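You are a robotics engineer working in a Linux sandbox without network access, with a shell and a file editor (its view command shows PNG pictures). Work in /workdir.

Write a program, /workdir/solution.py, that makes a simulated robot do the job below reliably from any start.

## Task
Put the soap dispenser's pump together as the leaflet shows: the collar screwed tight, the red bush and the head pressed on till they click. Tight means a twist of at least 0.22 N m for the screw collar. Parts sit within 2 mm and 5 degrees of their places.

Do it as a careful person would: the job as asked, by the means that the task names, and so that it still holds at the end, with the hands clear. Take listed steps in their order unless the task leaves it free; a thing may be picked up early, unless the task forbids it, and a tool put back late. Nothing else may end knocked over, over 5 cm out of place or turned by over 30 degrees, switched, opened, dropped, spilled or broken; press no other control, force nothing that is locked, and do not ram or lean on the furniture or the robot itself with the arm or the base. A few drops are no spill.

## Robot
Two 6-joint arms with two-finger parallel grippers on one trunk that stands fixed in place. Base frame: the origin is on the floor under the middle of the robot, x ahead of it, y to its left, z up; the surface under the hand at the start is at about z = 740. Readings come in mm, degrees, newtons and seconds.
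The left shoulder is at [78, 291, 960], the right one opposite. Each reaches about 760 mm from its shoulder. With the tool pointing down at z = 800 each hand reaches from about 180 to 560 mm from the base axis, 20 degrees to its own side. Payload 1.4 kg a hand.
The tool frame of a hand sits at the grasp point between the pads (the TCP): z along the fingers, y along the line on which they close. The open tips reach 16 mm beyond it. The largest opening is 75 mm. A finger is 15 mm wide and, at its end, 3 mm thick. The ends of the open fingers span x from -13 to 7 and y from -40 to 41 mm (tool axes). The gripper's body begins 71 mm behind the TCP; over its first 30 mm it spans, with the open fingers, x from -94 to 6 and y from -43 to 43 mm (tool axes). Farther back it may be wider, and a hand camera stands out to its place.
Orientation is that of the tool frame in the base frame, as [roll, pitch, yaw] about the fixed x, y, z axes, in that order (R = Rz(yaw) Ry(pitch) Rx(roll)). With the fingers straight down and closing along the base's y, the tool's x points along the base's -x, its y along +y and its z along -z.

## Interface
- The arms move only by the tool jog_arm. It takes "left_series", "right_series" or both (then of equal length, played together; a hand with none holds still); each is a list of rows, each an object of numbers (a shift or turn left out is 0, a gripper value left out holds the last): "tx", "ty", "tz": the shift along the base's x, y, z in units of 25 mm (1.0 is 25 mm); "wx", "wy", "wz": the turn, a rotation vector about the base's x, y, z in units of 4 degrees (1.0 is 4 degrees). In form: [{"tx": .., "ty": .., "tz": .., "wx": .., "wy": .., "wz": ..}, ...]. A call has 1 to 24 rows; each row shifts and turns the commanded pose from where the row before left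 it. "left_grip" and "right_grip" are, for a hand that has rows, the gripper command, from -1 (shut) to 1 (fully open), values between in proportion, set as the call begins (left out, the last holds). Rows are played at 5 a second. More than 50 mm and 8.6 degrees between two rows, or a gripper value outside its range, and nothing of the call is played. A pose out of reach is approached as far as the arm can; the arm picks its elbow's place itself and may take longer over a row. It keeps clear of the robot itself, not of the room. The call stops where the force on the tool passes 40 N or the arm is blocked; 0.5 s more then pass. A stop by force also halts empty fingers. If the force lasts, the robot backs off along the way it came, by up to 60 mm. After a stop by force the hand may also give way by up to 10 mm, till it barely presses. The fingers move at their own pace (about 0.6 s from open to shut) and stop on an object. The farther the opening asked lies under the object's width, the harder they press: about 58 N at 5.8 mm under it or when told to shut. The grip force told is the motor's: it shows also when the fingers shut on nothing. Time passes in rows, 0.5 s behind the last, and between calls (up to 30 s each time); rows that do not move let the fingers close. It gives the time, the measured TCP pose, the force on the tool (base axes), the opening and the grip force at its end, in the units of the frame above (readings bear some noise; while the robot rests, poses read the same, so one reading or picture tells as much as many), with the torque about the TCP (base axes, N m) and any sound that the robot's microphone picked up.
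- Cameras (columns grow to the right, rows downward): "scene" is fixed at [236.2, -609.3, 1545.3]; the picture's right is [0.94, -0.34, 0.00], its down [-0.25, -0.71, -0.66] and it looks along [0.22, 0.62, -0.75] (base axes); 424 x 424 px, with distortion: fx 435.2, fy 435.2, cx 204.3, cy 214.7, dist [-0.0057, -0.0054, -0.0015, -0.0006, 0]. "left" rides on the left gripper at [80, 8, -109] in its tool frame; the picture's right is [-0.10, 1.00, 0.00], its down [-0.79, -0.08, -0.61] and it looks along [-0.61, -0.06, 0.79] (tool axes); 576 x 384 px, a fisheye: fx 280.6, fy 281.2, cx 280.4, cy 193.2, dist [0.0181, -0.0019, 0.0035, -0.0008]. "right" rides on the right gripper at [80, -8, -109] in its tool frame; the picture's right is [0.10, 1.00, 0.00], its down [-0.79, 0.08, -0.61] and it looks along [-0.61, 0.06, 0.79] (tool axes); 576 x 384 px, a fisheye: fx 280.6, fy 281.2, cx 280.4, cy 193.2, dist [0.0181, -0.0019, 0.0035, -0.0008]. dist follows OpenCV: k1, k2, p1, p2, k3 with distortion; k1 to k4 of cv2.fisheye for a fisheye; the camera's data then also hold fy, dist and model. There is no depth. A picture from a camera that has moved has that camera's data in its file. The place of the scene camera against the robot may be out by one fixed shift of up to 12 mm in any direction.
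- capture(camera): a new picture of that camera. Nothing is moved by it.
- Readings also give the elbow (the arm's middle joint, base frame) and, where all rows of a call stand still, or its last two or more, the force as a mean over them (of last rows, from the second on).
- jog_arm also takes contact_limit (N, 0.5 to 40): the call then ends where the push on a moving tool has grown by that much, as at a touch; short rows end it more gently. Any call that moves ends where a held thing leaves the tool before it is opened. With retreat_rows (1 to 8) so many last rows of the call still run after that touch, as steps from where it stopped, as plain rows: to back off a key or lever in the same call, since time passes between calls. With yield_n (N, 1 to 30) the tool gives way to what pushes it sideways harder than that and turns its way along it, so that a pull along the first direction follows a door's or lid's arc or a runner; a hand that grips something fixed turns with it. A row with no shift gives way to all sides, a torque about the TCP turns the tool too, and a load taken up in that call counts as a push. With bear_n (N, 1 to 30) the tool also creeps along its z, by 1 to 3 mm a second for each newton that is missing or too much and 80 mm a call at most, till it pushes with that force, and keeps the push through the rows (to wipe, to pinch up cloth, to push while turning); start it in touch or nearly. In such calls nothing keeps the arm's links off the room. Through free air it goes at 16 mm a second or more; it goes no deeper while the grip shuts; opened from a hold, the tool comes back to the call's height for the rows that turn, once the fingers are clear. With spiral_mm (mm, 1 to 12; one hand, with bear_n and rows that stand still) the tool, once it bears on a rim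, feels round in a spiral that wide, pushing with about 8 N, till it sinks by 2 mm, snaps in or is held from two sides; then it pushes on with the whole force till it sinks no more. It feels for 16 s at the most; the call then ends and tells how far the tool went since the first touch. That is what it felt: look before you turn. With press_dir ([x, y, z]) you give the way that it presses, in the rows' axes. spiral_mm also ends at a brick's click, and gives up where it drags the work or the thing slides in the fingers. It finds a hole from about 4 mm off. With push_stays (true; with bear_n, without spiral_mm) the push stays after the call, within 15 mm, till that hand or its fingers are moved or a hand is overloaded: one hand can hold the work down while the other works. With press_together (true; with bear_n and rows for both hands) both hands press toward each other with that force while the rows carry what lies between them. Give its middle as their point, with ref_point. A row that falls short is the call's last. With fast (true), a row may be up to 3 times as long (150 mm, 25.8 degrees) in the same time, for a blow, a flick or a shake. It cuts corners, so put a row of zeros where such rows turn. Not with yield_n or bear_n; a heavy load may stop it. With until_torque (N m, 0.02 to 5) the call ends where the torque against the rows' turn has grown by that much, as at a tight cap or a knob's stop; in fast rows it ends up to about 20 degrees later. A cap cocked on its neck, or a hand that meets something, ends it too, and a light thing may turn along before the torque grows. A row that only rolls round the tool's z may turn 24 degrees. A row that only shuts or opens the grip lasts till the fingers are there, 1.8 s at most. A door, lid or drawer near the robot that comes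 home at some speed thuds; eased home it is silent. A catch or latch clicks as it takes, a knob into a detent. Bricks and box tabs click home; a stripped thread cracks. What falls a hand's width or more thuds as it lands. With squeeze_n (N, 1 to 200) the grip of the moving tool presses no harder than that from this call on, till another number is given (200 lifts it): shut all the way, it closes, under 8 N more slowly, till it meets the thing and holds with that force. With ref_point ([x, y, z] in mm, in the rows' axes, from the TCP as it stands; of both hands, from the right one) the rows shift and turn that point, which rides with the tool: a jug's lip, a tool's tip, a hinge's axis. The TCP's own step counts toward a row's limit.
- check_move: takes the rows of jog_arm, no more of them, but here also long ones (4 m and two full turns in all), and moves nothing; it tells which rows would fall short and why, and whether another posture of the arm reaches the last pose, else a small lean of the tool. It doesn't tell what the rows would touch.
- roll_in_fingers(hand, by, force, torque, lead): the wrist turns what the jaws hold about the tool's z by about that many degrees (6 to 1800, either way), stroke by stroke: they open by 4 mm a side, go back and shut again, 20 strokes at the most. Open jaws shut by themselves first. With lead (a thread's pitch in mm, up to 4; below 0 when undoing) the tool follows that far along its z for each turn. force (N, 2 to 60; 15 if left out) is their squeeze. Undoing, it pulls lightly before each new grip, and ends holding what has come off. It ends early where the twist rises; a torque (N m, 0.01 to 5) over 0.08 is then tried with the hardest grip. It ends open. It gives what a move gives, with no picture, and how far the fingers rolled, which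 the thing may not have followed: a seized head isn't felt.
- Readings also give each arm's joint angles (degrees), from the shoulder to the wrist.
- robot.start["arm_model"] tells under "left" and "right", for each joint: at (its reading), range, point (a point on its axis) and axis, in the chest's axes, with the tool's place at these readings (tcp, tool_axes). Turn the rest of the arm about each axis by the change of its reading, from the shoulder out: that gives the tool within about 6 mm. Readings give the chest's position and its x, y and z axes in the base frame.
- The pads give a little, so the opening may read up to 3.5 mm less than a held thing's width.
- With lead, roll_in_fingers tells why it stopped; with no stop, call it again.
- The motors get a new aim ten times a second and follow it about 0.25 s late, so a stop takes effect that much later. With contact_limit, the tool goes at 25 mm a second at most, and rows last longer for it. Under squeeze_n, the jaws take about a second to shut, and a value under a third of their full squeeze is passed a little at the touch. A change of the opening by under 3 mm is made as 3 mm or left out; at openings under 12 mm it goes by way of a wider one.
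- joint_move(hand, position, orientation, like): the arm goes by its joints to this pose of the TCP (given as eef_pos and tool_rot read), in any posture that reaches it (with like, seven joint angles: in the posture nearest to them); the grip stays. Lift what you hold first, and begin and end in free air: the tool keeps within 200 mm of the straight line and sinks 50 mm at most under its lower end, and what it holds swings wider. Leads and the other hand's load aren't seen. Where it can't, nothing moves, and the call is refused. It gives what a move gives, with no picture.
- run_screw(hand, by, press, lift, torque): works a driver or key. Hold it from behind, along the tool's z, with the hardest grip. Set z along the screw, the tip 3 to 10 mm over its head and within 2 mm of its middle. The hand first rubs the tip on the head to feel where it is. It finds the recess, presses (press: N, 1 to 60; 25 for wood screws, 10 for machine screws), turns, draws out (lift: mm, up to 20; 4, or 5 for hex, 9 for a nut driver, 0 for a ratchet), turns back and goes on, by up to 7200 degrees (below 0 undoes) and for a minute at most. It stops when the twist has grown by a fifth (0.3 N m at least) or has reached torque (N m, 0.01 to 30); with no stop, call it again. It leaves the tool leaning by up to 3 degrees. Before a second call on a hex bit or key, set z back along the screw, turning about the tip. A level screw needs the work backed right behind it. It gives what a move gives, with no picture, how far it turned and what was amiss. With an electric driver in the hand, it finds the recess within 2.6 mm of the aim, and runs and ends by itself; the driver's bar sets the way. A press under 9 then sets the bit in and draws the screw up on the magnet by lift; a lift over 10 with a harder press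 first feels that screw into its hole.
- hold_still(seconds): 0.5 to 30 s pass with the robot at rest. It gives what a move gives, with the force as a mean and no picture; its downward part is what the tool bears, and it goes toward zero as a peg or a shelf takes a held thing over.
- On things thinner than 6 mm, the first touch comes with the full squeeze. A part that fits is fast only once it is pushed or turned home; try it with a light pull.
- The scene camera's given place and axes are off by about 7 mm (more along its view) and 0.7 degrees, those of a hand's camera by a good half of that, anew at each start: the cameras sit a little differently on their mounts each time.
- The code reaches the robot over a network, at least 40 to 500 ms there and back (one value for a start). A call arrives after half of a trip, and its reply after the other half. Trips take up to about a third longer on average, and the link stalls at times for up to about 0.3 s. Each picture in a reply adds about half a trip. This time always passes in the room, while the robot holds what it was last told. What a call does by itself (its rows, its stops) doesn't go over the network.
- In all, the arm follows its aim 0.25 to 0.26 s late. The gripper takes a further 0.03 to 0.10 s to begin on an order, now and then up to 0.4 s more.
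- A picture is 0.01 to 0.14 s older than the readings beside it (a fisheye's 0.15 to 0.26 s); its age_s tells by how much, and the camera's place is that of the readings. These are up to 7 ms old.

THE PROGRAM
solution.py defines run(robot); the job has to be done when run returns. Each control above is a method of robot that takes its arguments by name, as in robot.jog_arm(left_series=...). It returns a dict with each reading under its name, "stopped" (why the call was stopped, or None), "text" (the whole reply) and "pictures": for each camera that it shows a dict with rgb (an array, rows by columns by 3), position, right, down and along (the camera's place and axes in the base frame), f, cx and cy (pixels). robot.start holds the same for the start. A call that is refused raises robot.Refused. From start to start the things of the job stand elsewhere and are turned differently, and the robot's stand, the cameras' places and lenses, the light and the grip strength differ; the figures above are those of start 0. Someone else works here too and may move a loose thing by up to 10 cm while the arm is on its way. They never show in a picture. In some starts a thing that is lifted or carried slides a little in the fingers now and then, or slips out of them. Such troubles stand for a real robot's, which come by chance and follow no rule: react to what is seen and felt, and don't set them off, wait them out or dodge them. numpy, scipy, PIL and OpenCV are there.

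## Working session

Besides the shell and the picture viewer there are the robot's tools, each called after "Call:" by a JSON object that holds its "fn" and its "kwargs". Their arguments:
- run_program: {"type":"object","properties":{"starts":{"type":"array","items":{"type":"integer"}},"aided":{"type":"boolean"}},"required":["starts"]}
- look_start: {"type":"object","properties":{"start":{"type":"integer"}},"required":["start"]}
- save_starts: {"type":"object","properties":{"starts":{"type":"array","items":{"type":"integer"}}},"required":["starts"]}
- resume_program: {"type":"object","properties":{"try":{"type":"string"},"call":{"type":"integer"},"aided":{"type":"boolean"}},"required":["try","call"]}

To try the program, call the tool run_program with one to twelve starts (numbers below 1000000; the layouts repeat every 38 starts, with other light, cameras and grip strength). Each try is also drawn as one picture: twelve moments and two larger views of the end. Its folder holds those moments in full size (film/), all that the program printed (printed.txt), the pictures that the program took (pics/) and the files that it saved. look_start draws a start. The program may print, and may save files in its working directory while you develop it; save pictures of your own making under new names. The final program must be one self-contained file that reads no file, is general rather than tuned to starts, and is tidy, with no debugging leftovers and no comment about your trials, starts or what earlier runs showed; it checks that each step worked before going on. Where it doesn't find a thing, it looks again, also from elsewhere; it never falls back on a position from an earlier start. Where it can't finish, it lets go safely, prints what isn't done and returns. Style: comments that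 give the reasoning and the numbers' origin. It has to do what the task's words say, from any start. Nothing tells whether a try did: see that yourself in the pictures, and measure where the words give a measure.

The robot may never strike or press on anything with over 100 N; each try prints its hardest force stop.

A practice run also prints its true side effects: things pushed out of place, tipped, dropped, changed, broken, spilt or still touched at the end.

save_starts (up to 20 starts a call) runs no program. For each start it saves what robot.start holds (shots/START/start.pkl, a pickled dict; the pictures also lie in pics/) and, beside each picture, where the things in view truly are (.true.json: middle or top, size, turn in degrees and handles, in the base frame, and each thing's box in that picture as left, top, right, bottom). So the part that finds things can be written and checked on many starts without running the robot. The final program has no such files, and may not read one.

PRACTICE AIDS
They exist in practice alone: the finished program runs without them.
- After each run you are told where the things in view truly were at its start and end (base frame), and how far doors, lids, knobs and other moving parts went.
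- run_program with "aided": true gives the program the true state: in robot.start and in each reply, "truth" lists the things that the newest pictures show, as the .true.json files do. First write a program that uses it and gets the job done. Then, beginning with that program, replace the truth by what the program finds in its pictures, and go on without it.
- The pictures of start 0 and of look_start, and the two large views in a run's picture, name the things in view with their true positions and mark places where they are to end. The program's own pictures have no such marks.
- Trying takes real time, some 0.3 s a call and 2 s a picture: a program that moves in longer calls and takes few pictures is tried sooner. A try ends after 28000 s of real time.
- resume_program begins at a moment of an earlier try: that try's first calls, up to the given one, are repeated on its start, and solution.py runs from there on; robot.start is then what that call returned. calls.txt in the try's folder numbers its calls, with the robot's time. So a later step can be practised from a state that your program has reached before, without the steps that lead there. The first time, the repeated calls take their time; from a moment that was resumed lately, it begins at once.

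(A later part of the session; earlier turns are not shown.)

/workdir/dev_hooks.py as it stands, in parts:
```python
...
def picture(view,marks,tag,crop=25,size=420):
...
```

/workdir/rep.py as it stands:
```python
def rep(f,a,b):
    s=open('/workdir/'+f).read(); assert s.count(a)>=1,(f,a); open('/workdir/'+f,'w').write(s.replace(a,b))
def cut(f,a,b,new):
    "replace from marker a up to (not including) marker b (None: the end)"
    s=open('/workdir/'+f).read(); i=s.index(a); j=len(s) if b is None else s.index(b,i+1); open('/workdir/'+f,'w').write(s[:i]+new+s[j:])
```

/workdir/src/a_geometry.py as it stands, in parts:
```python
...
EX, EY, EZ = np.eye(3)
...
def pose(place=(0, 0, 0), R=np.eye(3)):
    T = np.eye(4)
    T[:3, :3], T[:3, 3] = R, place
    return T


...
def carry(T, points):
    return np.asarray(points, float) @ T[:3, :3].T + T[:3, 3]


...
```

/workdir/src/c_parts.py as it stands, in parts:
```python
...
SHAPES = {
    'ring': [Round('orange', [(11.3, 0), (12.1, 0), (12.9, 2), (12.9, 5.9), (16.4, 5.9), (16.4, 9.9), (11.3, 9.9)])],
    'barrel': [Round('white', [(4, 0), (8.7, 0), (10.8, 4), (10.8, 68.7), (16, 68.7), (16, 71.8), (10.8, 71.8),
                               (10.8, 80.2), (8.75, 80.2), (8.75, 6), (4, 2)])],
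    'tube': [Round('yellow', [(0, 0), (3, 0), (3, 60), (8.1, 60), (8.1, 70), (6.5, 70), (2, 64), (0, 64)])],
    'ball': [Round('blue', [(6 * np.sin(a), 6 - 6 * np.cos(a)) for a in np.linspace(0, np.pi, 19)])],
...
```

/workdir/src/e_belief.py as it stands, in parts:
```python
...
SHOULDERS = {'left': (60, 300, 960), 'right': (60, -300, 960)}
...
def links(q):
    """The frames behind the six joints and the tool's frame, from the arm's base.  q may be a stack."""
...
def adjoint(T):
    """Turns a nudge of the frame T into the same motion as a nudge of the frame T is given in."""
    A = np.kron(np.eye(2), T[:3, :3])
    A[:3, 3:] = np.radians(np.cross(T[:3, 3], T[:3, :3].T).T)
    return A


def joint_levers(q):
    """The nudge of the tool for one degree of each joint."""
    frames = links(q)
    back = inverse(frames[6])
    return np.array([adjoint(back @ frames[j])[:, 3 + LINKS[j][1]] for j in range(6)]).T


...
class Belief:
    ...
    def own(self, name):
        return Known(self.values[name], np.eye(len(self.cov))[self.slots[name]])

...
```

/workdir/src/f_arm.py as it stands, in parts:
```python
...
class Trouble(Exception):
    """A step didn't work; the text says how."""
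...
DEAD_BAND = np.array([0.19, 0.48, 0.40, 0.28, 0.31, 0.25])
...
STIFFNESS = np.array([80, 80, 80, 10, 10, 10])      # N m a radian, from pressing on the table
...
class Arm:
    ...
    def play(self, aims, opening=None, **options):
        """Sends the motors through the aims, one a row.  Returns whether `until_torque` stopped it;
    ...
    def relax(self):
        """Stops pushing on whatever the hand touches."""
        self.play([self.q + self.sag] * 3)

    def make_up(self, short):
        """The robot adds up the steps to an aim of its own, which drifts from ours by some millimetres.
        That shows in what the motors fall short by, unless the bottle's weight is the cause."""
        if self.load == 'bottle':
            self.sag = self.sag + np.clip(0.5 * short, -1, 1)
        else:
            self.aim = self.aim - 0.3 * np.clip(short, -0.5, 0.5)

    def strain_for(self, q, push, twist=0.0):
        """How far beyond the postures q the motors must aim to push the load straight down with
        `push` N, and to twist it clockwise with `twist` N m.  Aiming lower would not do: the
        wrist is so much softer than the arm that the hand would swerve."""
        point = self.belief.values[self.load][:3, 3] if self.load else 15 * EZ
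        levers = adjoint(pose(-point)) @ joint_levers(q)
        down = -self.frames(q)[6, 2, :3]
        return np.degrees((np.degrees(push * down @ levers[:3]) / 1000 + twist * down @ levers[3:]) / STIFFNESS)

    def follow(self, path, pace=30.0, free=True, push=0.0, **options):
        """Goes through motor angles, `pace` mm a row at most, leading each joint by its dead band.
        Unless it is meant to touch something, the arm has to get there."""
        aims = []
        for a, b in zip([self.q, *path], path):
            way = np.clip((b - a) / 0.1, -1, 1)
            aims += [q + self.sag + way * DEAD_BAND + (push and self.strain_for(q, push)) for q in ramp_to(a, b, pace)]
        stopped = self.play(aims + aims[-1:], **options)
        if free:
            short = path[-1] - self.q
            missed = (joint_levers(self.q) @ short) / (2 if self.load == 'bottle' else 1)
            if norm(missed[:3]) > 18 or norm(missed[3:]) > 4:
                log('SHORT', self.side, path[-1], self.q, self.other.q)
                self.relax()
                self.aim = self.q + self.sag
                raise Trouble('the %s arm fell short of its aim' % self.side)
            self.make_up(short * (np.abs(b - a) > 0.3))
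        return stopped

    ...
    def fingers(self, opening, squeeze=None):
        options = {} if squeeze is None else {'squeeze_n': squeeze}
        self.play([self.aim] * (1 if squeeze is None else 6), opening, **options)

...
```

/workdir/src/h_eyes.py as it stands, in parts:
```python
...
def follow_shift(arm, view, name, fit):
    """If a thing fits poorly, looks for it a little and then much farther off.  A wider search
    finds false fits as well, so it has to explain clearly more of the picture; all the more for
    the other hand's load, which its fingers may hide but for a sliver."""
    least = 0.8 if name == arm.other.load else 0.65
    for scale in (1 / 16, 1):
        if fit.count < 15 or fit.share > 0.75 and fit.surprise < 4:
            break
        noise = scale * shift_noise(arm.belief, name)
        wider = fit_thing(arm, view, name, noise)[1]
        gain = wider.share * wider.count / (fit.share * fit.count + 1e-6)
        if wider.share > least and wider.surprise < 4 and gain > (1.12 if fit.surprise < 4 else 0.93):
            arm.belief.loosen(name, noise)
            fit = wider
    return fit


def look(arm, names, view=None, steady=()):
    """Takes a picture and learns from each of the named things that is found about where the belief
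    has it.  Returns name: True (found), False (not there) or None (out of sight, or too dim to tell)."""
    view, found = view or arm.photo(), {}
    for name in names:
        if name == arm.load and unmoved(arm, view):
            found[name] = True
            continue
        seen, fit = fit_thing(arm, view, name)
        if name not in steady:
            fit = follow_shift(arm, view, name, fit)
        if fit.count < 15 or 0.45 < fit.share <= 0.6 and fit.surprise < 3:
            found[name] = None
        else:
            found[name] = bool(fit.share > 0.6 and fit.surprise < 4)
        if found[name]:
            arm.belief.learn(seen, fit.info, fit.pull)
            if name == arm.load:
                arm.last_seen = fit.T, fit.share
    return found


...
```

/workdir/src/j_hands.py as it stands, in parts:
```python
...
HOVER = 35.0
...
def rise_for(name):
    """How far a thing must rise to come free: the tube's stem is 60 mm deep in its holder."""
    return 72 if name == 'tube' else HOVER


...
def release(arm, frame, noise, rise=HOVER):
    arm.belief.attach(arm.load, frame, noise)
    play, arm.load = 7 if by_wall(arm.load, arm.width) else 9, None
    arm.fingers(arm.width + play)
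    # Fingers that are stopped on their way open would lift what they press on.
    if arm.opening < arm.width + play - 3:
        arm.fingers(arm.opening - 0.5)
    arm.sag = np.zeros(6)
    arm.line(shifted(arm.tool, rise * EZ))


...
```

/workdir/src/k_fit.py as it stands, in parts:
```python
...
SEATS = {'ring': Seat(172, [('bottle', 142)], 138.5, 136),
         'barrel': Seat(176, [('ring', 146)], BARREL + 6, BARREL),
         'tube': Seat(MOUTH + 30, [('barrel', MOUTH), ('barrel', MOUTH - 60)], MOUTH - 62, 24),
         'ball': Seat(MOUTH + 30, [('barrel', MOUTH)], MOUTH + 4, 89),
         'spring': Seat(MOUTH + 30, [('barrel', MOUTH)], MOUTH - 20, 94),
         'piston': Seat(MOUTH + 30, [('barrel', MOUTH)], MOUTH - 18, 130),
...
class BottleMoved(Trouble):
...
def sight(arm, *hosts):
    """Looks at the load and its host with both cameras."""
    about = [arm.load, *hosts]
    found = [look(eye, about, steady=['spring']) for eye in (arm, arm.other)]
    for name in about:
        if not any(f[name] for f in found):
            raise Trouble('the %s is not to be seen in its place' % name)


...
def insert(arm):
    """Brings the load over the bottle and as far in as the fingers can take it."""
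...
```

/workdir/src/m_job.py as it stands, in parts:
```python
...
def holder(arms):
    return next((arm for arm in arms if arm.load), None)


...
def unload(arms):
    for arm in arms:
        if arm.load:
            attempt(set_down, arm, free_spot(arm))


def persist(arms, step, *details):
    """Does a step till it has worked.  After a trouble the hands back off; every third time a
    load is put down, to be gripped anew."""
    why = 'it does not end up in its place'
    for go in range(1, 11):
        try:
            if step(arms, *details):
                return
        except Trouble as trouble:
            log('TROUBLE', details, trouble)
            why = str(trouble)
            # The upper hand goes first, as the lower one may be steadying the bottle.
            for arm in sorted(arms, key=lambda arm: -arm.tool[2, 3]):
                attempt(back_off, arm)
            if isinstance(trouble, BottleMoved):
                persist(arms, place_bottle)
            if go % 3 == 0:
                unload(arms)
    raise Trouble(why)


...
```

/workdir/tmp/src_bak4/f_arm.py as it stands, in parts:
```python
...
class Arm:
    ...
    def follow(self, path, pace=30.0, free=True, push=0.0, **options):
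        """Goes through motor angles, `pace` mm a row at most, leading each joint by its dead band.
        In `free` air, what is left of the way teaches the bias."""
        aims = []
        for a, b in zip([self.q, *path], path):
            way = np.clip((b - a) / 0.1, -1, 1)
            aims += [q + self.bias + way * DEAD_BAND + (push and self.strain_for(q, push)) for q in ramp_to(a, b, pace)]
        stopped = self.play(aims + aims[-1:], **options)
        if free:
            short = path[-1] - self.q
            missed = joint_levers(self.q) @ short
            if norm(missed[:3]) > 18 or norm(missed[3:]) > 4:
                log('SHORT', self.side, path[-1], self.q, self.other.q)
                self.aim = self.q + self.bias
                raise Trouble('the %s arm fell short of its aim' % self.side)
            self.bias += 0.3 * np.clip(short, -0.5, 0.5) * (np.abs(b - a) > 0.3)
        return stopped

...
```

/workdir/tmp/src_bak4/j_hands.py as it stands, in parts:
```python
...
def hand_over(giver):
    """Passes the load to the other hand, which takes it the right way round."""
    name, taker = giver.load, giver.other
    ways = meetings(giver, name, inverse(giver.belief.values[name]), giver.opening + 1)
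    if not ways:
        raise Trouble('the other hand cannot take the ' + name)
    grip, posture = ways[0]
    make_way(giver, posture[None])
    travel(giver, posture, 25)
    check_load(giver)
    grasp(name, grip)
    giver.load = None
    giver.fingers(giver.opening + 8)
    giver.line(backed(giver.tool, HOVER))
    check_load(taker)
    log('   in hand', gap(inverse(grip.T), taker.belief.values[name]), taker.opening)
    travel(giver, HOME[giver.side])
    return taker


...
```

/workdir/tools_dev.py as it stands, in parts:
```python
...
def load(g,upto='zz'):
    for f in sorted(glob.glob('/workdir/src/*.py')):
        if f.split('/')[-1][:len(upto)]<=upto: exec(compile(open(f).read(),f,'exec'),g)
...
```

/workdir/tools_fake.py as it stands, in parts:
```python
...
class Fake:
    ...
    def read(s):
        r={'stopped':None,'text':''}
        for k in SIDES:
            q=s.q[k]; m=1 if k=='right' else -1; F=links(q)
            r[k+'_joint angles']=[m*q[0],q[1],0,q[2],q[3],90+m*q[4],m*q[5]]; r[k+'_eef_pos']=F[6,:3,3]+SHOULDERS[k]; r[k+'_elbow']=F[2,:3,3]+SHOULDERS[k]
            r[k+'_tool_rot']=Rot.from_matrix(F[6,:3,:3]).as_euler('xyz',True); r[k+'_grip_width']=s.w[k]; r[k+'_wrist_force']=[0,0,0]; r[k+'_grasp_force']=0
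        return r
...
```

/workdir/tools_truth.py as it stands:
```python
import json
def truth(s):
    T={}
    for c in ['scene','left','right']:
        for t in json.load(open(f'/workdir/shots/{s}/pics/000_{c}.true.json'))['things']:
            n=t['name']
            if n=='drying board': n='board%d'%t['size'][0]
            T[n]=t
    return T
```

View /workdir/tmp/m.png

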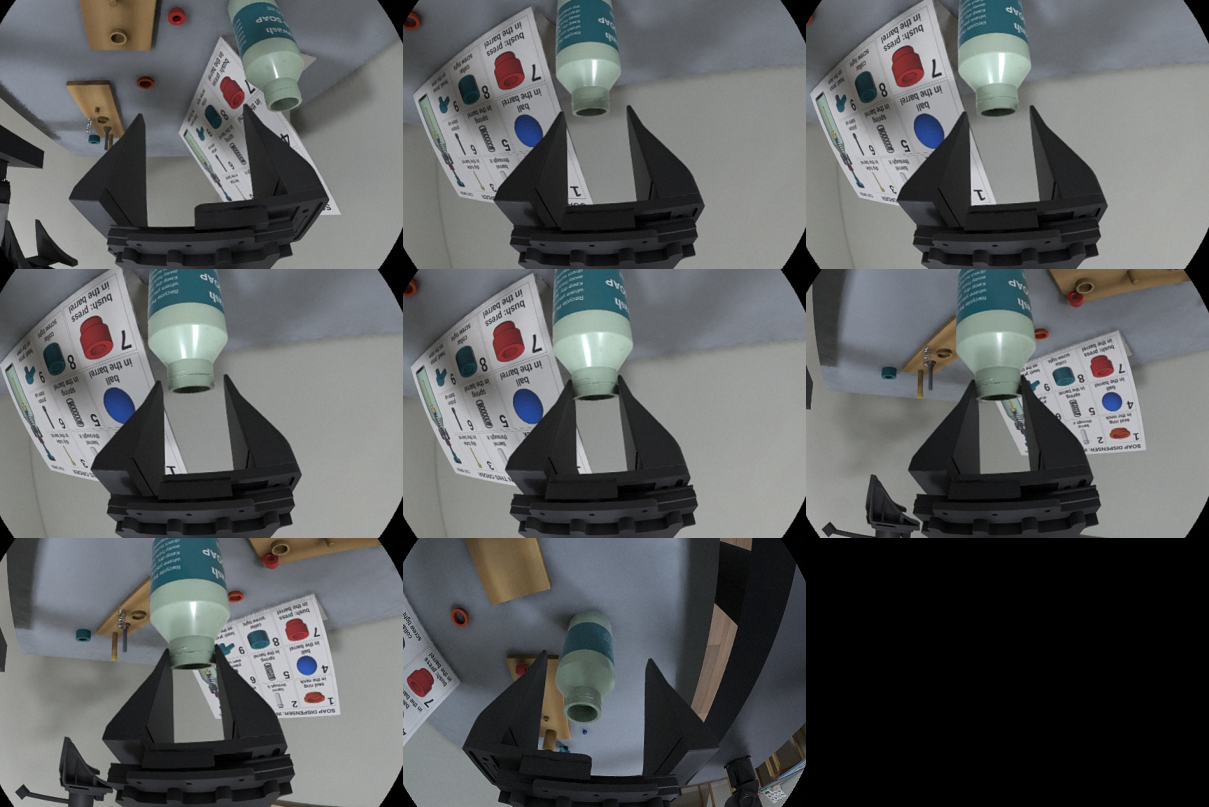

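```bash
cd /workdir && cat src/g_room.py; sed -n 68,72p runs/050_start17/calls.txt | cut -c1-200
```

```text
# ======================================================================================
# Keeping clear: the arms as balls, against the things as the belief has them.
# ======================================================================================

STAND = [box('grey', (-200, 165), (-380, 380), (0, 905), 200)] + [
    cup('grey', 75, 0, 895, 1020, (x, y, 0)) for x, y, _ in SHOULDERS.values()]
FAR = 40.0          # clearances are told up to this
LOT = np.random.default_rng(0)


def finger_balls(opening):
    """Balls (x, y, z, radius) that fill the two fingers, in the tool's frame."""
    balls = []
    for z in (14.5, 12, 9, 5, 0, -6, -13, -22, -33, -46):
        radius = np.interp(z, (-58, -13, 16), (11, 3.1, 1.3))
        near, far = np.interp(z, (-58, 16), (9.5, 7)) - radius, np.interp(z, (-58, 16), (-68, -5.5)) + radius
        y = opening / 2 + radius + np.interp(z, (-58, 16), (2, 0))
        for x in np.linspace(near, far, int((near - far) / max(2 * radius, 4)) + 2):
            balls += [(x, y, z, radius), (x, -y, z, radius)]
    return np.array(balls)


def arm_balls(side, opening):
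    """Balls round an arm, by link.  The hand has the fingers, their roots, the plate that these run on,
    the motor and the camera on its bracket.  The balls are a little larger than what they stand for."""
    roots = [(x, y, -63, 13.5) for x in np.linspace(-84, -1, 7) for y in (opening / 2 + 15, -opening / 2 - 15)]
    plate = [(x, y, -85, 19) for x in np.linspace(-79, -9, 4) for y in np.linspace(-29, 29, 4)]
    motor = [(-44, 0, -115, 38), (-44, 0, -145, 40)]
    camera = [(x, MOUNTS[side][1, 3], z, radius) for x, z, radius in ((84, -113, 26), (55, -128, 12), (30, -130, 12), (5, -130, 12))]
    return {1: np.array([(0, 0, z, 50) for z in (180, 220)]),
            2: np.array([(0, 0, 10, 54), (-38, 0, 40, 78), (-42, 0, 90, 50), (-33, 0, 130, 42), (-23, 0, 170, 40),
                         (-10, 0, 210, 42), (0, 0, 252, 48)]),
            4: np.array([(0, 0, 0, 44), (-38, 0, 0, 38), (-72, 0, 0, 38)]),
            6: np.vstack([finger_balls(opening), roots, plate, motor, camera])}


def load_balls(name):
    """Balls round a carried thing, in its own frame."""
    balls = []
    for solid in SHAPES[name]:
        if isinstance(solid, Round):
            ends = min(solid.radius / 2, (solid.high - solid.low) / 2)
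            heights = np.linspace(solid.low + ends, solid.high - ends, int((solid.high - solid.low) / 10) + 2)
            balls += [(0, 0, z, solid.radius) for z in heights]
        else:
            balls += [(*corner, 3) for corner in solid.corners]
    return np.array(balls)


def placed_balls(arm, q, opening, with_load, as_read=False):
    """Centres (posture, ball, xyz) and radii of an arm's balls for a stack of postures: where they
    truly are, or where the robot takes them to be."""
    frames, sets = pose(SHOULDERS[arm.side]) @ links(q) if as_read else arm.frames(q), arm_balls(arm.side, opening)
    if with_load and arm.load:
        balls = load_balls(arm.load)
        sets[6] = np.vstack([sets[6], np.c_[carry(arm.belief.values[arm.load], balls[:, :3]), balls[:, 3]]])
    centres = [np.einsum('nij,mj->nmi', frames[:, k, :3, :3], balls[:, :3]) + frames[:, k, None, :3, 3]
               for k, balls in sets.items()]
    return np.concatenate(centres, 1), np.concatenate([balls[:, 3] for balls in sets.values()])


def ball_clearance(centres, radii, bodies):
    """The least distance, for each row of balls, to the bodies [(solids, pose)]."""
    out = np.full(centres.shape[:2], FAR)
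    radii = np.broadcast_to(radii, out.shape)
    for solids, T in bodies:
        back = inverse(T)
        for solid in solids:
            near = norm(centres - carry(T, solid.middle)) < solid.extent + radii + FAR
            if near.any():
                out[near] = np.minimum(out[near], solid.distance(carry(back, centres[near])) - radii[near])
    return out.min(1)


def standing(belief, skip=()):
    """The things that aren't in a hand, as (solids, pose)."""
    return [(SHAPES[name], belief.at(name)) for name in SHAPES if {None, *SIDES, *skip}.isdisjoint(belief.chain(name))]


def clearance(arm, q, opening=None, skip=(), with_load=False, mind_other=True):
    """How far the arm stays from everything, in each of a stack of postures (-FAR if NaN)."""
    out, real = np.full(len(q), -FAR), ~np.isnan(q).any(1)
    opening = arm.opening if opening is None else opening
    if real.any():
        centres, radii = placed_balls(arm, q[real], opening, with_load)
        least = np.minimum((centres[..., 2] - radii).min(1) - TABLE,
                           ball_clearance(centres, radii, standing(arm.belief, skip) + [(STAND, np.eye(4))]))
        out[real] = np.minimum(least, apart(arm, q[real], opening, arm.other.q[None], None, with_load) if mind_other else FAR)
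    return out


def apart(arm, q, opening, others, other_opening=None, with_load=False):
    """How far the arm, in each of the postures q, stays from the other arm in all the postures
    `others`; without an opening given, the other one is as it is, load and all.  The robot stops
    an arm that by its own readings would meet the other behind the hand, so that counts too."""
    def placed(as_read):
        return (placed_balls(arm, q, opening, with_load, as_read),
                placed_balls(arm.other, others, other_opening or arm.other.opening, not other_opening, as_read))

    def least(ours, theirs, mine=None, yours=None):
        gaps = cdist(ours[0][:, :mine].reshape(-1, 3), theirs[0][:, :yours].reshape(-1, 3)) - np.tile(theirs[1][:yours], len(others))
        return (gaps.min(1).reshape(len(q), -1) - ours[1][:mine]).min(1)

    read, behind = placed(True), sum(len(balls) for link, balls in arm_balls(arm.side, OPEN).items() if link < 6)
    guarded = np.minimum(least(*read, mine=behind), least(*read, yours=behind))
    return np.minimum(least(*placed(False)), guarded - arm.shy - arm.other.shy)


def route(arm, goal, room=14.0):
    """Postures that take the arm and its load to the posture `goal`, `room` mm clear of everything
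    (less close to either end, if it begins or ends in a tight place).  None if there is no way."""
    ends = np.array([arm.q, goal])
    tight, tools = clearance(arm, ends, with_load=True), arm.frames(ends)[:, 6]

    def clear(q):
        away = norm(arm.frames(q)[:, 6, None, :3, 3] - tools[:, :3, 3])
        return clearance(arm, q, with_load=True) >= np.minimum(room, (tight - 1.5 + 0.1 * away).min(1))

    def free(a, b):
        q = a + (b - a) * np.linspace(0, 1, int(np.abs(b - a).max() / 1.2) + 2)[:, None]
        return clear(np.vstack([q[1:3], q[::7], q[-3:]])).all() and clear(q).all()

    if tight[1] < 0:
        return None
    if free(*ends):
        return [goal]
    # Stops on the way: drawn up or back from either end, and scattered round the ends and home.
    # The shortest way over them is tried, and a leg that proves blocked is struck out.
    drawn = np.array([shifted(T, d * way) for T in tools for d in (20, 50, 90, 140)
                      for way in (EZ, -T[:3, 2], unit(EZ - T[:3, 2]))])
    raised = [q + (0, -lift, fold, lift - fold, 0, 0) for q in ends for lift, fold in ((10, 0), (20, 0), (25, 20), (40, 30))]
    scattered = LOT.normal([*ends, HOME[arm.side]], (20, 12, 15, 20, 20, 20), (40, 3, 6))
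    stops = np.clip(np.vstack([arm.motors_for(drawn), raised, HOME[arm.side], *scattered]), *RANGES.T)
    stops = np.vstack([ends, stops[clear(stops)]])
    legs, tried = cdist(*[stops * (1, 1, 0.8, 0.5, 0.4, 0.15)] * 2) ** 1.2 + 8, set()
    while len(tried) < 400:
        before = dijkstra(legs, indices=1, return_predecessors=True)[1]
        way = [0]
        while before[way[-1]] >= 0:
            way.append(before[way[-1]])
        if way[-1] != 1:
            return None
        for a, b in zip(way, way[1:]):
            if (a, b) not in tried:
                tried.add((a, b))
                if not free(stops[a], stops[b]):
                    legs[a, b] = legs[b, a] = np.inf
                    break
        else:
            return list(stops[way[1:]])
    return None


def bearing(arm, point):
    """The direction of a point from an arm's shoulder."""
    x, y, _ = point - SHOULDERS[arm.side]
    return np.degrees(np.arctan2(y, x))


def hand_turn(heading, pitch):
    """The hand with its fingers down, then swung forward by `pitch`, seen to face `heading`."""
    return turn(heading * EZ) @ turn(-pitch * EY) @ np.diag([-1.0, 1, -1])


# Where an arm waits: above its own side of the table, clear of the middle.
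HOME = {side: joints_for(pose((250, 40 * sign, 60), hand_turn(0, 15))) for side, sign in zip(SIDES, (1, -1))}


def travel(arm, goal, pace=35.0, opening=None):
    """Takes the arm to a posture by a free way; there the fingers go to `opening`.  If there is no
    way, the other arm goes home first; failing that, a narrower way will do."""
    if np.isnan(goal).any():
        raise Trouble('a place is out of reach of the %s arm' % arm.side)
    if norm(goal - arm.q) > 1.5:
        path = route(arm, goal)
        if path is None:
            away = route(arm.other, HOME[arm.other.side])
            if away is not None:
                arm.other.follow(away, pace)
            path = route(arm, goal) or route(arm, goal, 7.0)
        if path is None:
            raise Trouble('no free way for the %s arm' % arm.side)
        arm.follow(path, pace)
    if opening is not None and abs(opening - arm.opening) > 2:
        arm.fingers(opening)


def make_way(arm, postures):
    """Sends the other arm home if it is near where this one is going."""
    if apart(arm, postures, OPEN, arm.other.q[None], with_load=True).min() < 35:
        travel(arm.other, HOME[arm.other.side])
68 138.6 s jog_arm
69 142.7 s jog_arm
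70 142.9 s capture
71 144.5 s jog_arm
72 144.8 s capture
```

```bash
cd /workdir && grep -n "forces" dev_hooks.py | cut -c1-260; python3 - <<'E'
import numpy as np, tools_dev
tools_dev.load(globals())
L=open('runs/050_start17/forces.txt').read().split('\n')
rows=[l.split() for l in L if l]
for k,r in enumerate(rows):
    a=np.array(r[1:],float)
    if np.abs(a[12:18]).max()>0:
        aim,q=a[:6],a[6:12]
        A,B=links(aim)[6],links(q)[6]
        print(k,r[0],(A[:3,3]+SHOULDERS[r[0]]).round(),(B-A)[:3,3].round(1),(q-aim).round(1),a[12:18],a[18:21])
k0=[k for k,r in enumerate(rows) if np.abs(np.array(r[13:19],float)).max()>0][0]
for r in rows[k0-3:k0]:
    a=np.array(r[1:],float);aim,q=a[:6],a[6:12];A,B=links(aim)[6],links(q)[6]
    print(r[0],(A[:3,3]+SHOULDERS[r[0]]).round(),(B-A)[:3,3].round(1),(q-aim).round(1),a[12:18],a[18:21])
E
```

```text
60:_play=Arm.play; FL=open('forces.txt','w',buffering=1)
38 left [346.  -2. 923.] [ -7.2   7.3 -18.2] [-0.   1.7  0.1  2.4  0.1  0.1] [ 0.    0.   -0.59 -0.88  0.    0.  ] [ 2.  -2.5 -2.3]
39 left [351.  -5. 934.] [ -9.9   8.6 -22.2] [-0.1  1.6  0.7  2.5  0.1 -0.1] [ 0.11 -0.61 -0.55 -1.49  0.11  0.06] [ 1.1 -1.4 -3.7]
40 left [351.  -3. 898.] [ -8.    7.2 -10.6] [ 0.   0.3  0.2  2.8  0.4 -0.1] [ 0.11 -0.88 -0.55 -1.87  0.11  0.06] [-0.1 -1.1 -0.8]
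41 left [350.  -5. 889.] [-5.6  6.1 -4.9] [ 0.1 -0.2 -0.1  2.7  0.2 -0. ] [ 0.11 -0.85 -0.56 -2.19  0.11  0.06] [ 0.  -0.1  1.2]
42 left [350.  -5. 889.] [-2.   2.2 -0.9] [ 0.1 -0.2 -0.2  1.2  0.1  0. ] [ 0.11 -0.85 -0.56 -2.19  0.11  0.06] [-1.12  0.61  0.86]
left [658. 121. 883.] [0.8 0.7 1.8] [-0.   0.  -0.4  0.3 -0.4 -0.1] [0. 0. 0. 0. 0. 0.] [1.13 0.03 0.63]
left [660. 123. 927.] [-11.8   2.9 -28.8] [-0.   1.4  1.6  1.5 -0.  -0. ] [0. 0. 0. 0. 0. 0.] [-1.4  0.8 -3.6]
right [ 309. -340. 1020.] [ 0.4  1.1 -2.4] [ 0.6  0.2  0.4 -0.3  0.6  0.5] [0. 0. 0. 0. 0. 0.] [ 1.1  0.1 -0.7]
```

```bash
cd /workdir && cat > tmp/w1.py <<'E'
import sys; sys.path.insert(0,'/workdir')
import numpy as np, tools_dev, glob
tools_dev.load(globals())
for f in sorted(glob.glob('/workdir/runs/0[45]*/forces.txt'))[-30:]:
    rows=[l.split() for l in open(f) if l.strip()]
    A=[np.array(r[1:],float) for r in rows]
    ks=[k for k,a in enumerate(A) if len(a)>=24 and np.abs(a[12:18]).max()>0]
    if not ks: continue
    side=rows[ks[0]][0]; own=[k for k,r in enumerate(rows) if r[0]==side]
    i=own.index(ks[0]); out=[]
    for j in range(i-1,i+2):
        a,p=A[own[j]],A[own[j-1]]; aim,q=a[:6],a[6:12]
        way=np.clip((q-p[6:12])/0.5,-1,1)
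        lev=adjoint(pose(-15*EZ))@joint_levers(q); down=-links(q)[6,2,:3]
        s=np.degrees(np.degrees(down@lev[:3])/1000/STIFFNESS)
        d=q-aim+way*DEAD_BAND
        out.append(str((d/s)[1:4].round(1)))
    print(f.split('/')[-2],*out,s.round(2))
E
python3 tmp/w1.py
```

```text
046_start8 [0.6 1.4 2.4] [4.7 2.5 2.6] [4.3 1.5 2.5] [-0.    0.25  0.25  0.7  -0.03  0.01]
048_start14 [1.6 3.4 1.6] [3.5 3.3 2.1] [0.8 5.1 1.1] [ 0.    0.27  0.21  0.37 -0.    0.  ]
048_start21 [4.6 4.3 3.8] [ 3.1  6.6 -1.6] [0.5 4.6 1.7] [ 0.    0.29  0.19  0.13 -0.02  0.01]
048_start25 [4.2 1.8 0.5] [ 3.2 -0.8  1.7] [1.8 2.  1.6] [ 0.    0.3   0.21  0.24  0.01 -0.  ]
049_start10 [4.5 3.5 1.8] [-0.5  4.4  0.7] [2.6 2.  2.1] [ 0.    0.3   0.21  0.32 -0.03  0.01]
049_start11 [6.8 1.  5.4] [ 5.3  3.1 -4.4] [ 5.4  2.  -0.2] [ 0.    0.28  0.19  0.08 -0.    0.  ]
049_start13 [2.8 3.2 1. ] [4.5 1.3 1.8] [1.3 1.9 1.3] [ 0.    0.28  0.2   0.2  -0.01  0.  ]
049_start19 [4.4 2.5 2.1] [3.5 3.  2.4] [4.3 5.  2.8] [ 0.    0.32  0.25  0.62 -0.02  0.01]
049_start3 [ 4.2  4.6 -3.5] [5.4 1.7 2.6] [ 4.2  5.2 -2.3] [ 0.    0.28  0.19  0.11 -0.03  0.01]
049_start5 [0.5 4.5 1. ] [-1.1  2.   2.9] [2.2 2.9 2.7] [-0.    0.26  0.22  0.41 -0.01  0.01]
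049_start7 [3.9 0.8 2.1] [3.5 4.1 1.9] [1.7 3.8 1.8] [-0.    0.26  0.22  0.45 -0.02  0.01]
049_start8 [0.8 6.7 0.3] [5.8 3.3 1.3] [4.8 3.5 1.2] [ 0.    0.26  0.26  0.73 -0.03  0.01]
050_start12 [ 3.2  4.4 -0.1] [ 1.9 -1.3  1.8] [1.7 4.  1. ] [ 0.    0.3   0.22  0.33 -0.04  0.01]
050_start13 [ 2.9  5.1 -0.9] [3.6 2.1 1.8] [1.1 1.9 2. ] [-0.    0.28  0.2   0.19 -0.01  0.  ]
050_start15 [5.  2.6 1.3] [ 3.9  3.3 -0.2] [2.5 0.3 4.2] [ 0.    0.28  0.19  0.12  0.01 -0.  ]
050_start17 [3.  4.2 2.2] [4.3 1.9 2.5] [4.1 2.2 2.6] [-0.    0.29  0.27  0.86  0.01  0.01]
050_start18 [4.2 3.8 3.2] [1.7 3.9 3.3] [ 3.7 -2.  21.8] [ 0.    0.3   0.18  0.05 -0.06  0.02]
050_start20 [ 0.9  3.6 -0. ] [ 0.9  4.5 -0.7] [2.6 0.3 3.2] [ 0.    0.3   0.2   0.21 -0.02  0.01]
050_start23 [0.7 6.  0.8] [-1.4  3.9 -0.1] [ 0.4 -1.6  1.6] [-0.    0.16  0.18  0.06  0.   -0.  ]
050_start9 [ 2.5  5.3 -1.4] [ 1.1  4.5 -0.9] [2.9 4.  2.1] [ 0.    0.28  0.18  0.04 -0.    0.  ]/workdir/tmp/w1.py:17: RuntimeWarning: divide by zero encountered in divide
  out.append(str((d/s)[1:4].round(1)))
```

```bash
cd /workdir && for s in 9 12; do awk '/CHECKPOINT tube/,/at grip/' runs/050_start$s/log.txt | grep -v "fit long\|fit bottle\|File\|still\|fit short\|\^" | sed 's/  */ /g' | cut -c1-130 | head -24; done; cat src/l_screw.py
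```

```text
CHECKPOINT tube call 156 real 330 cpu 65
 look #57 right call 158
 look #58 right call 160
 try tube [ 478.94 -377.35 752. ] 0.40 0.0 -> 0.0 0.92 0.50
 locate tube 2 0.92
 look #58 right call 160
 fit tube 133 share 0.96 surprise 1.1 [-0.45 1.24 2.59 -0.05 0.11 0.02]
 tube belief [ 478.62 -375.17 788.83] tilt 0.2 sd [1.66 1.34 1.28] truth [468.0, -374.0, 789.0] 0 [754.0, 824.0]
grasp tube right cost 2.9 opening 30 pitch 25
 look #59 right call 163
 fit tube 94 share 0.99 surprise 0.7 [ 1.31 -0.44 -0.86 -0.1 -0.61 -0.01]
 look #60 right call 165
 fit tube 87 share 0.97 surprise 4.8 [-9.06 0.58 2.55 0.36 5.31 -0.01]
 fit tube* 86 share 0.94 surprise 4.6 [-8.6 0.5 2.43 0.33 5.09 -0.06]
 fit tube* 86 share 0.95 surprise 4.4 [-8.41 0.14 2.41 0.03 4.96 -0.25]
TROUBLE ('tube',) the tube is not where it was
 look #61 right call 170
 look #62 right call 172
 try tube [ 478.93 -375.51 752. ] 0.29 0.0 -> 0.0 0.90 0.47
 locate tube 2 0.90
 look #62 right call 172
 fit tube 127 share 0.95 surprise 1.0 [-0.74 0.85 2.19 0.52 0.01 -0.01]
 tube belief [ 478.09 -375.49 788.86] tilt 0.6 sd [1.53 1.31 1.13] truth [468.0, -374.0, 789.0] 0 [754.0, 824.0]
grasp tube right cost 2.9 opening 30 pitch 25
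CHECKPOINT tube call 171 real 391 cpu 79
 look #62 right call 174
 look #63 right call 177
 try tube [ 598.34 -423.73 752. ] 0.24 0.0 -> 1.0 0.83 0.55
 try tube [ 601.95 -399.57 744.94] 0.18 87.0 -> 91.0 0.47 0.20
 locate tube 2 0.83
 look #63 right call 177
 fit tube 154 share 0.76 surprise 1.2 [-1.05 0.14 2.87 -0.52 -0.2 -0.08]
 tube belief [ 598.11 -421.01 789.17] tilt 0.8 sd [1.45 1.48 1.32] truth [602.0, -415.0, 789.0] 0 [754.0, 824.0]
grasp tube right cost 3.9 opening 30 pitch 25
 look #64 right call 180
 fit tube 154 share 0.52 surprise 3.8 [-2.31 4. -0.09 1.16 -0.66 0.02]
 fit tube* 156 share 0.52 surprise 2.9 [-2.68 4.13 0.19 1.23 -0.63 -0.06]
 fit tube* 154 share 0.52 surprise 1.7 [-2.83 3.79 0.35 0.93 -0.69 -0.14]
TROUBLE ('tube',) the tube is not where it was
 look #65 right call 185
 look #66 right call 187
 try tube [ 597.99 -417.56 752. ] 0.32 0.0 -> 1.0 0.94 0.51
 locate tube 2 0.94
 look #66 right call 187
 fit tube 120 share 0.96 surprise 0.8 [-0.61 -1.53 0.96 -0.35 -0.42 -0.03]
 tube belief [ 597.45 -417.68 788.06] tilt 0.8 sd [1.51 1.4 0.99] truth [602.0, -415.0, 789.0] 0 [754.0, 824.0]
grasp tube right cost 3.5 opening 30 pitch 25
 look #67 right call 190


# ======================================================================================
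# Screwing the collar down.
# ======================================================================================

STACK = ['bottle', *SEATS][:-1]
WIDE = 52           # the opening with which the fingers swing back round the collar


def collar_grips(arm, centre, headings, pitch, raised=0):
    """Postures with the fingers round the collar.  Their tips stay at one height while it sinks."""
    foot = np.r_[centre[:2], TABLE + raised]
    return arm.motors_for(np.array([shifted(hand_on(143, heading, pitch), foot) for heading in headings]))


def longest_run(good):
    edges = np.flatnonzero(np.diff(np.r_[0, good, 0])).reshape(-1, 2)
    return np.arange(*max(edges, key=np.ptp, default=(0, 0)))


def plan_screwing(arm, foot):
    """For a bottle that stands at `foot`: how the other hand can hold its body, and which way and
    how far this one can then turn the collar.  Returns (cost, the turning arm, the holding hand's
    pose, its way back, the stroke's headings, the turning hand's pitch), or just (inf,)."""
    holder = arm.other
    holds = np.array([shifted(hand_on(floor, bearing(holder, foot) + h, pitch), foot) for h in range(-180, 180, 15)
                      for pitch, floor in ((-65, 70), (-70, 70), (-70, 80), (-70, 90), (-76, 90), (74, 80), (82, 92))])
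    backs = -50 * unit(holds[:, :3, 2] * (1, 1, 0))
    drawn = holds.copy()
    drawn[:, :3, 3] += backs
    q = np.array([holder.motors_for(holds), holder.motors_for(drawn)])
    room = np.min([clearance(holder, stage, OPEN, STACK, mind_other=False) for stage in q], 0)
    # A holding hand with its camera underneath sees the bottle poorly.
    costs = strain(q).max(0) / 4 + np.maximum(12 - room, 0) / 3 + (holds[:, 2, 0] < 0)
    headings, best = bearing(arm, foot) + np.arange(130, -131, -5), (np.inf,)
    for pitch in (15, 25, 35):
        # The turning hand must be able to rise from anywhere on its stroke.
        grips = np.array([collar_grips(arm, foot, headings, pitch, raised) for raised in (0, 25, 60)])
        usable = (clearance(arm, grips[0], WIDE, STACK, mind_other=False) > 10) & ~np.isnan(grips).any((0, 2))
        for k in np.flatnonzero((room > 4) & (costs < best[0] - 1) & usable.any()):
            gaps = np.zeros(len(headings))
            gaps[usable] = apart(arm, grips[:, usable].reshape(-1, 6), WIDE, q[0, k][None], 62).reshape(3, -1).min(0)
            for margin in (10, 15, 20, 25):
                run = longest_run(gaps > margin)
                cost = costs[k] + 25 / max(len(run) - 5, 1) + (25 - margin) / 5
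                if len(run) > 9 and cost < best[0]:
                    best = cost, arm, holds[k], backs[k], headings[run], pitch
    return best


def hold_bottle(holder, hold, back):
    belief = holder.belief
    planned = belief.at('bottle')[:3, 3]
    holder.fingers(OPEN)
    travel(holder, holder.motors_for(shifted(hold, back)))
    for away in (back / 2, 0):
        look(holder, ['bottle'])
        goal = shifted(hold, belief.at('bottle')[:3, 3] - planned + away)
        holder.line(goal)
    holder.settle(goal, 10 * EZ, across=1.0, along=2, tilt=1.5)
    holder.fingers(0, 50)
    log('   holding', holder.opening)
    if abs(holder.opening - 59) > 4:
        raise Trouble('the fingers did not close on the bottle')


def twist(arm):
    """The clockwise twist that an arm's motors put on the collar, and the least of it that the other's take up."""
    return arm.reply[arm.side + '_moment'][2], -arm.reply[arm.other.side + '_moment'][2]


def tighten(arm, room):
    """Winds up the twist, for `room` degrees at most.  Returns whether it reached the mark."""
    arm.fingers(0, 55)
    start = arm.q
    for want in (0.5, 0.7, 0.8, 0.9) + (1.0,) * 8 + (1.2,) * 8:
        arm.play([arm.q + arm.strain_for(arm.q, 5, want)] * 3)
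        log('   tighten', want, twist(arm), (arm.q - start)[5])
        if twist(arm)[0] > 0.48 and twist(arm)[1] > 0.3:
            return True
        if norm(gap(arm.frames(start)[6], arm.tool)[3:]) > room:
            break
    return False


def swing_round(arm, path, end):
    here = norm(path - arm.q).argmin()
    arm.follow(path[np.linspace(here, end, abs(end - here) + 1).round().astype(int)])


def screw(arms):
    """One hand holds the bottle, as it would spin on the table at 0.2 N m; the other turns."""
    belief = arms[0].belief
    foot = belief.at('bottle')[:3, 3]
    plan = min((plan_screwing(arm, foot) for arm in arms), key=lambda plan: plan[0])
    if len(plan) == 1:
        raise Trouble('no room for a hand on the bottle')
    _, arm, hold, back, headings, pitch = plan
    log('screw', plan[0], arm.side, headings[[0, -1]], pitch)
    above = collar_grips(arm, foot, headings, pitch, 60)
    entry = strain(above).argmin()
    travel(arm.other, HOME[arm.other.side])
    travel(arm, above[entry], opening=WIDE)
    if not look(arm, ['collar', 'bottle'])['collar']:
        raise BottleMoved
    hold_bottle(arm.other, hold, back)
    path = collar_grips(arm, belief.at('collar')[:3, 3], headings, pitch)
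    arm.line(arm.frames(path[entry])[6], 10)
    # The thread takes about two turns.  The last 20 degrees of a stroke are kept for tightening.
    for stroke in range(1100 // int(np.ptp(headings[:-4])) + 3):
        swing_round(arm, path, 0)
        if stroke < 3:
            look(arm, ['collar', 'bottle'])
            path = collar_grips(arm, belief.at('collar')[:3, 3], headings, pitch)
        arm.settle(arm.frames(path[0])[6], 13 * EZ, across=1.2, along=2, tilt=2)
        arm.fingers(0, 20)
        if abs(arm.opening - 40) > 3:
            raise Trouble('the fingers did not close on the collar')
        stopped = arm.follow(path[1:-4], free=False, push=5, until_torque=0.15)
        log('   stroke', stopped, twist(arm))
        tight = (stopped or twist(arm)[0] > 0.2) and tighten(arm, 20)
        arm.relax()
        arm.fingers(WIDE)
        if tight:
            break
    else:
        raise Trouble('the collar does not get tight')
    swing_round(arm, path, entry)
    arm.line(shifted(arm.tool, 55 * EZ))
    arm.other.fingers(OPEN)
    arm.other.line(shifted(arm.other.tool, back))
    belief.loosen('bottle', spread(3, 3, 0, 0, 0, 10))
    # Screwed home, the collar's foot is at 129 mm; resting on the thread's start, it was at 135.
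    stand_on_axis(belief, 'collar', 131, 3)
    found = [look(eye, ['bottle', 'collar'])['collar'] for eye in arms]
    log('   collar', found, belief.values['collar'][:3, 3])
    return not any(found) or belief.values['collar'][2, 3] < 132.5
```

```bash
cd /workdir && cp -r src tmp/src_bak8 && grep -n "sag\b" src/*.py dev_hooks.py tools_fake.py tmp/s2.py | cut -c1-170; grep -n "BottleMoved" src/*.py | cut -c1-120; grep -n "steady" src/*.py | cut -c1-140
```

```text
src/f_arm.py:42:        self.sag = np.zeros(6)          # how far the bottle's weight holds the motors back
src/f_arm.py:115:        self.play([self.q + self.sag] * 3)
src/f_arm.py:121:            self.sag = self.sag + np.clip(0.5 * short, -1, 1)
src/f_arm.py:140:            aims += [q + self.sag + way * DEAD_BAND + (push and self.strain_for(q, push)) for q in ramp_to(a, b, pace)]
src/f_arm.py:148:                self.aim = self.q + self.sag
src/f_arm.py:170:        aim = start + change + self.sag + way * DEAD_BAND
src/j_hands.py:259:    giver.load, giver.sag = None, np.zeros(6)
src/j_hands.py:292:    arm.sag = np.zeros(6)
src/m_job.py:139:        arm.load, arm.sag = None, np.zeros(6)
dev_hooks.py:63:    if not r: print(self.side,*np.r_[self.aim,self.q,self.sag,self.force,self.reply[self.side+'_moment']].round(3),file=FL)
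tools_fake.py:39:        a.__dict__.update(s); a.robot,a.belief,a.other=robot,b,o; robot.q[a.side]=a.q.copy(); a.sag=np.zeros(6); a.shy=0; a.aim=a.q.copy(); robot.T[a.sid
src/k_fit.py:27:class BottleMoved(Trouble):
src/k_fit.py:48:                raise BottleMoved
src/k_fit.py:206:                raise BottleMoved
src/l_screw.py:106:        raise BottleMoved
src/m_job.py:180:            if isinstance(trouble, BottleMoved):
src/h_eyes.py:87:def look(arm, names, view=None, steady=()):
src/h_eyes.py:96:        if name not in steady:
src/k_fit.py:76:    found = [look(eye, about, steady=['spring']) for eye in (arm, arm.other)]
src/k_fit.py:161:    look(arm.other, [name], steady=['spring'])
src/k_fit.py:224:    found = [look(eye, ['bottle', name], steady=['spring']) for eye in arms]
src/k_fit.py:228:        found[0] = look(arms[0], [name], steady=['spring'])
src/m_job.py:177:            # The upper hand goes first, as the lower one may be steadying the bottle.
```

```bash
cd /workdir && python3 - <<'E'
from rep import rep,cut
f='src/f_arm.py'
rep(f,"        self.sag = np.zeros(6)          # how far the bottle's weight holds the motors back\n","")
rep(f,"self.play([self.q + self.sag] * 3)","self.play([self.q + self.sag(self.q)] * 3)")
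rep(f,'''        That shows in what the motors fall short by, unless the bottle's weight is the cause."""
        if self.load == 'bottle':
            self.sag = self.sag + np.clip(0.5 * short, -1, 1)
        else:
            self.aim = self.aim - 0.3 * np.clip(short, -0.5, 0.5)
''','''        That shows in what the motors fall short by."""
        self.aim = self.aim - 0.3 * np.clip(short, -0.5, 0.5)
''')
rep(f,"point = self.belief.values[self.load][:3, 3] if self.load else 15 * EZ","point = carry(self.belief.values[self.load], SHAPES[self.load][0].middle) if self.load else 15 * EZ")
rep(f,'''    def follow(self, path,''','''    def sag(self, q):
        """The strain that bears the load.  Only the bottle, with its 3 N, bends the arm: by up to 25 mm."""
        return self.strain_for(q, -3.0) if self.load == 'bottle' else 0.0

    def follow(self, path,''')
rep(f,"aims += [q + self.sag + way * DEAD_BAND","aims += [q + self.sag(q) + way * DEAD_BAND")
rep(f,"missed = (joint_levers(self.q) @ short) / (2 if self.load == 'bottle' else 1)","missed = joint_levers(self.q) @ short")
rep(f,"self.aim = self.q + self.sag\n","self.aim = self.q + self.sag(self.q)\n")
rep(f,"aim = start + change + self.sag + way","aim = start + change + self.sag(start) + way")
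f='src/j_hands.py'
rep(f,"giver.load, giver.sag = None, np.zeros(6)\n","giver.load = None\n")
rep(f,"    arm.sag = np.zeros(6)\n","")
rep(f,"    arm.fingers(arm.width + play)\n","    arm.relax()\n    arm.fingers(arm.width + play)\n")
rep(f,"return 72 if name == 'tube' else HOVER","return {'tube': 72, 'bottle': 45}.get(name, HOVER)")
f='src/m_job.py'
rep(f,"arm.load, arm.sag = None, np.zeros(6)","arm.load = None")
rep(f,'''            if isinstance(trouble, BottleMoved):
                persist(arms, place_bottle)
            if go % 3 == 0:
                unload(arms)
''','''            gone = trouble.name if isinstance(trouble, Gone) else None
            if gone == 'bottle':
                persist(arms, place_bottle)
            if go % 3 == 0:
                unload(arms)
                if gone in SEATS and not holder(arms):
                    persist(arms, put_in, gone)
''')
rep(f,'''load is put down, to be gripped anew."""''','''load is put down, to be gripped anew, and a part that has gone from the bottle is put back."""''')
f='src/k_fit.py'
rep(f,'''class BottleMoved(Trouble):
    def __str__(self):
        return 'the bottle is not where it was'
''','''class Gone(Trouble):
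    """The bottle, or a part that was put on it, doesn't show where it should."""

    def __init__(self, name):
        super().__init__('the %s is not to be seen in its place' % name)
        self.name = name
''')
s=open(f).read().replace("raise BottleMoved","raise Gone('bottle')").replace(", steady=['spring']","");open(f,'w').write(s)
rep(f,"raise Trouble('the %s is not to be seen in its place' % name)","raise Trouble('the %s is not to be seen in the hand' % name) if name == arm.load else Gone(name)")
rep('src/l_screw.py',"raise BottleMoved","raise Gone('bottle')")
f='src/g_room.py'
rep(f,'''    ends = np.array([arm.q, goal])
''','''    # The sag under the bottle's weight is known to some 8 mm only.
    ends, room = np.array([arm.q, goal]), room + 10 * (arm.load == 'bottle')
''')
E
grep -n "look(" src/*.py | cut -c1-150; sed -i 's/self.q,self.sag,/self.q,self.sag(self.q)+np.zeros(6),/' dev_hooks.py; sed -i 's/ a.sag=np.zeros(6);//' tools_fake.py; grep -n "steady\|def look\|_look" dev_hooks.py tools_fake.py tmp/s2.py | cut -c1-200
```

```text
src/h_eyes.py:87:def look(arm, names, view=None, steady=()):
src/i_find.py:323:            look(arm, landmarks(arm.belief), views[-1])
src/i_find.py:359:            look(arm, landmarks(belief, name), views[-1])
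src/i_find.py:380:                look(views[-1].arm, [name], views[-1])
src/j_hands.py:155:        found = look(arm, [name] + landmarks(belief, name))[name]
src/j_hands.py:159:    look(arm, [name])
src/j_hands.py:172:    return look(arm, [arm.load])[arm.load]
src/j_hands.py:331:        look(arm, [name] + landmarks(belief))
src/k_fit.py:50:            if not look(helper, ['bottle'])['bottle']:
src/k_fit.py:79:    found = [look(eye, about) for eye in (arm, arm.other)]
src/k_fit.py:164:    look(arm.other, [name])
src/k_fit.py:208:            if not any(look(arm, ['barrel', 'bottle'], view).values()):
src/k_fit.py:227:    found = [look(eye, ['bottle', name]) for eye in arms]
src/k_fit.py:231:        found[0] = look(arms[0], [name])
src/l_screw.py:58:        look(holder, ['bottle'])
src/l_screw.py:105:    if not look(arm, ['collar', 'bottle'])['collar']:
src/l_screw.py:114:            look(arm, ['collar', 'bottle'])
src/l_screw.py:136:    found = [look(eye, ['bottle', 'collar'])['collar'] for eye in arms]
dev_hooks.py:40:_fit_thing=fit_thing; _look=look; MARKS=[]
dev_hooks.py:48:def look(arm,names,view=None,steady=()):
dev_hooks.py:51:    r=_look(arm,names,view,steady); picture(view,MARKS,'%d %s %s'%(SPY[0].pics,arm.side,','.join(names)))
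tmp/s2.py:5:def look(arm,names,*a,**k): return {n:True for n in names}
tmp/s2.py:26:            v=close_looks(arms,n,35); robot.stop=HOLDS[n][1]; arm=pick(arms,n); insert(arm); release(arm,'bottle',np.zeros((6,6)),60 if n in('bush','collar') else 30)
```

```bash
cd /workdir && python3 - <<'E'
from rep import rep,cut
f='src/k_fit.py'
rep(f,"found = [look(eye, about) for eye in (arm, arm.other)]","found = [look(eye, about, steady=['spring']) for eye in (arm, arm.other)]")
rep(f,"    look(arm.other, [name])\n","    look(arm.other, [name])\n")
rep(f,"found = [look(eye, ['bottle', name]) for eye in arms]","found = [look(eye, ['bottle', name], steady=['spring']) for eye in arms]")
rep(f,"found[0] = look(arms[0], [name])","found[0] = look(arms[0], [name], steady=['spring'])")
f='src/h_eyes.py'
rep(f,'''finds false fits as well, so it has to explain clearly more of the picture; all the more for
    the other hand's load, which its fingers may hide but for a sliver."""
    least = 0.8 if name == arm.other.load else 0.65
''','''finds false fits as well, so it has to explain clearly more of the picture."""
''')
rep(f,"wider.share > least and","wider.share > 0.65 and")
rep(f,'''        if name not in steady:
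''','''        # Of the other hand's load only a sliver may show; its own camera tells better whether it slid.
        if name not in (*steady, arm.other.load):
''')
rep(f,'''has it.  Returns name: True''','''has it.  Those in `steady` aren't sought farther off: the spring's coils would fit at any pitch.
    Returns name: True''')
E
sed -n 78,104p src/h_eyes.py
```

```text
        gain = wider.share * wider.count / (fit.share * fit.count + 1e-6)
        if wider.share > 0.65 and wider.surprise < 4 and gain > (1.12 if fit.surprise < 4 else 0.93):
            arm.belief.loosen(name, noise)
            fit = wider
    return fit


def look(arm, names, view=None, steady=()):
    """Takes a picture and learns from each of the named things that is found about where the belief
    has it.  Those in `steady` aren't sought farther off: the spring's coils would fit at any pitch.
    Returns name: True (found), False (not there) or None (out of sight, or too dim to tell)."""
    view, found = view or arm.photo(), {}
    for name in names:
        if name == arm.load and unmoved(arm, view):
            found[name] = True
            continue
        seen, fit = fit_thing(arm, view, name)
        # Of the other hand's load only a sliver may show; its own camera tells better whether it slid.
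        if name not in (*steady, arm.other.load):
            fit = follow_shift(arm, view, name, fit)
        if fit.count < 15 or 0.45 < fit.share <= 0.6 and fit.surprise < 3:
            found[name] = None
        else:
            found[name] = bool(fit.share > 0.6 and fit.surprise < 4)
        if found[name]:
            arm.belief.learn(seen, fit.info, fit.pull)
            if name == arm.load:
```

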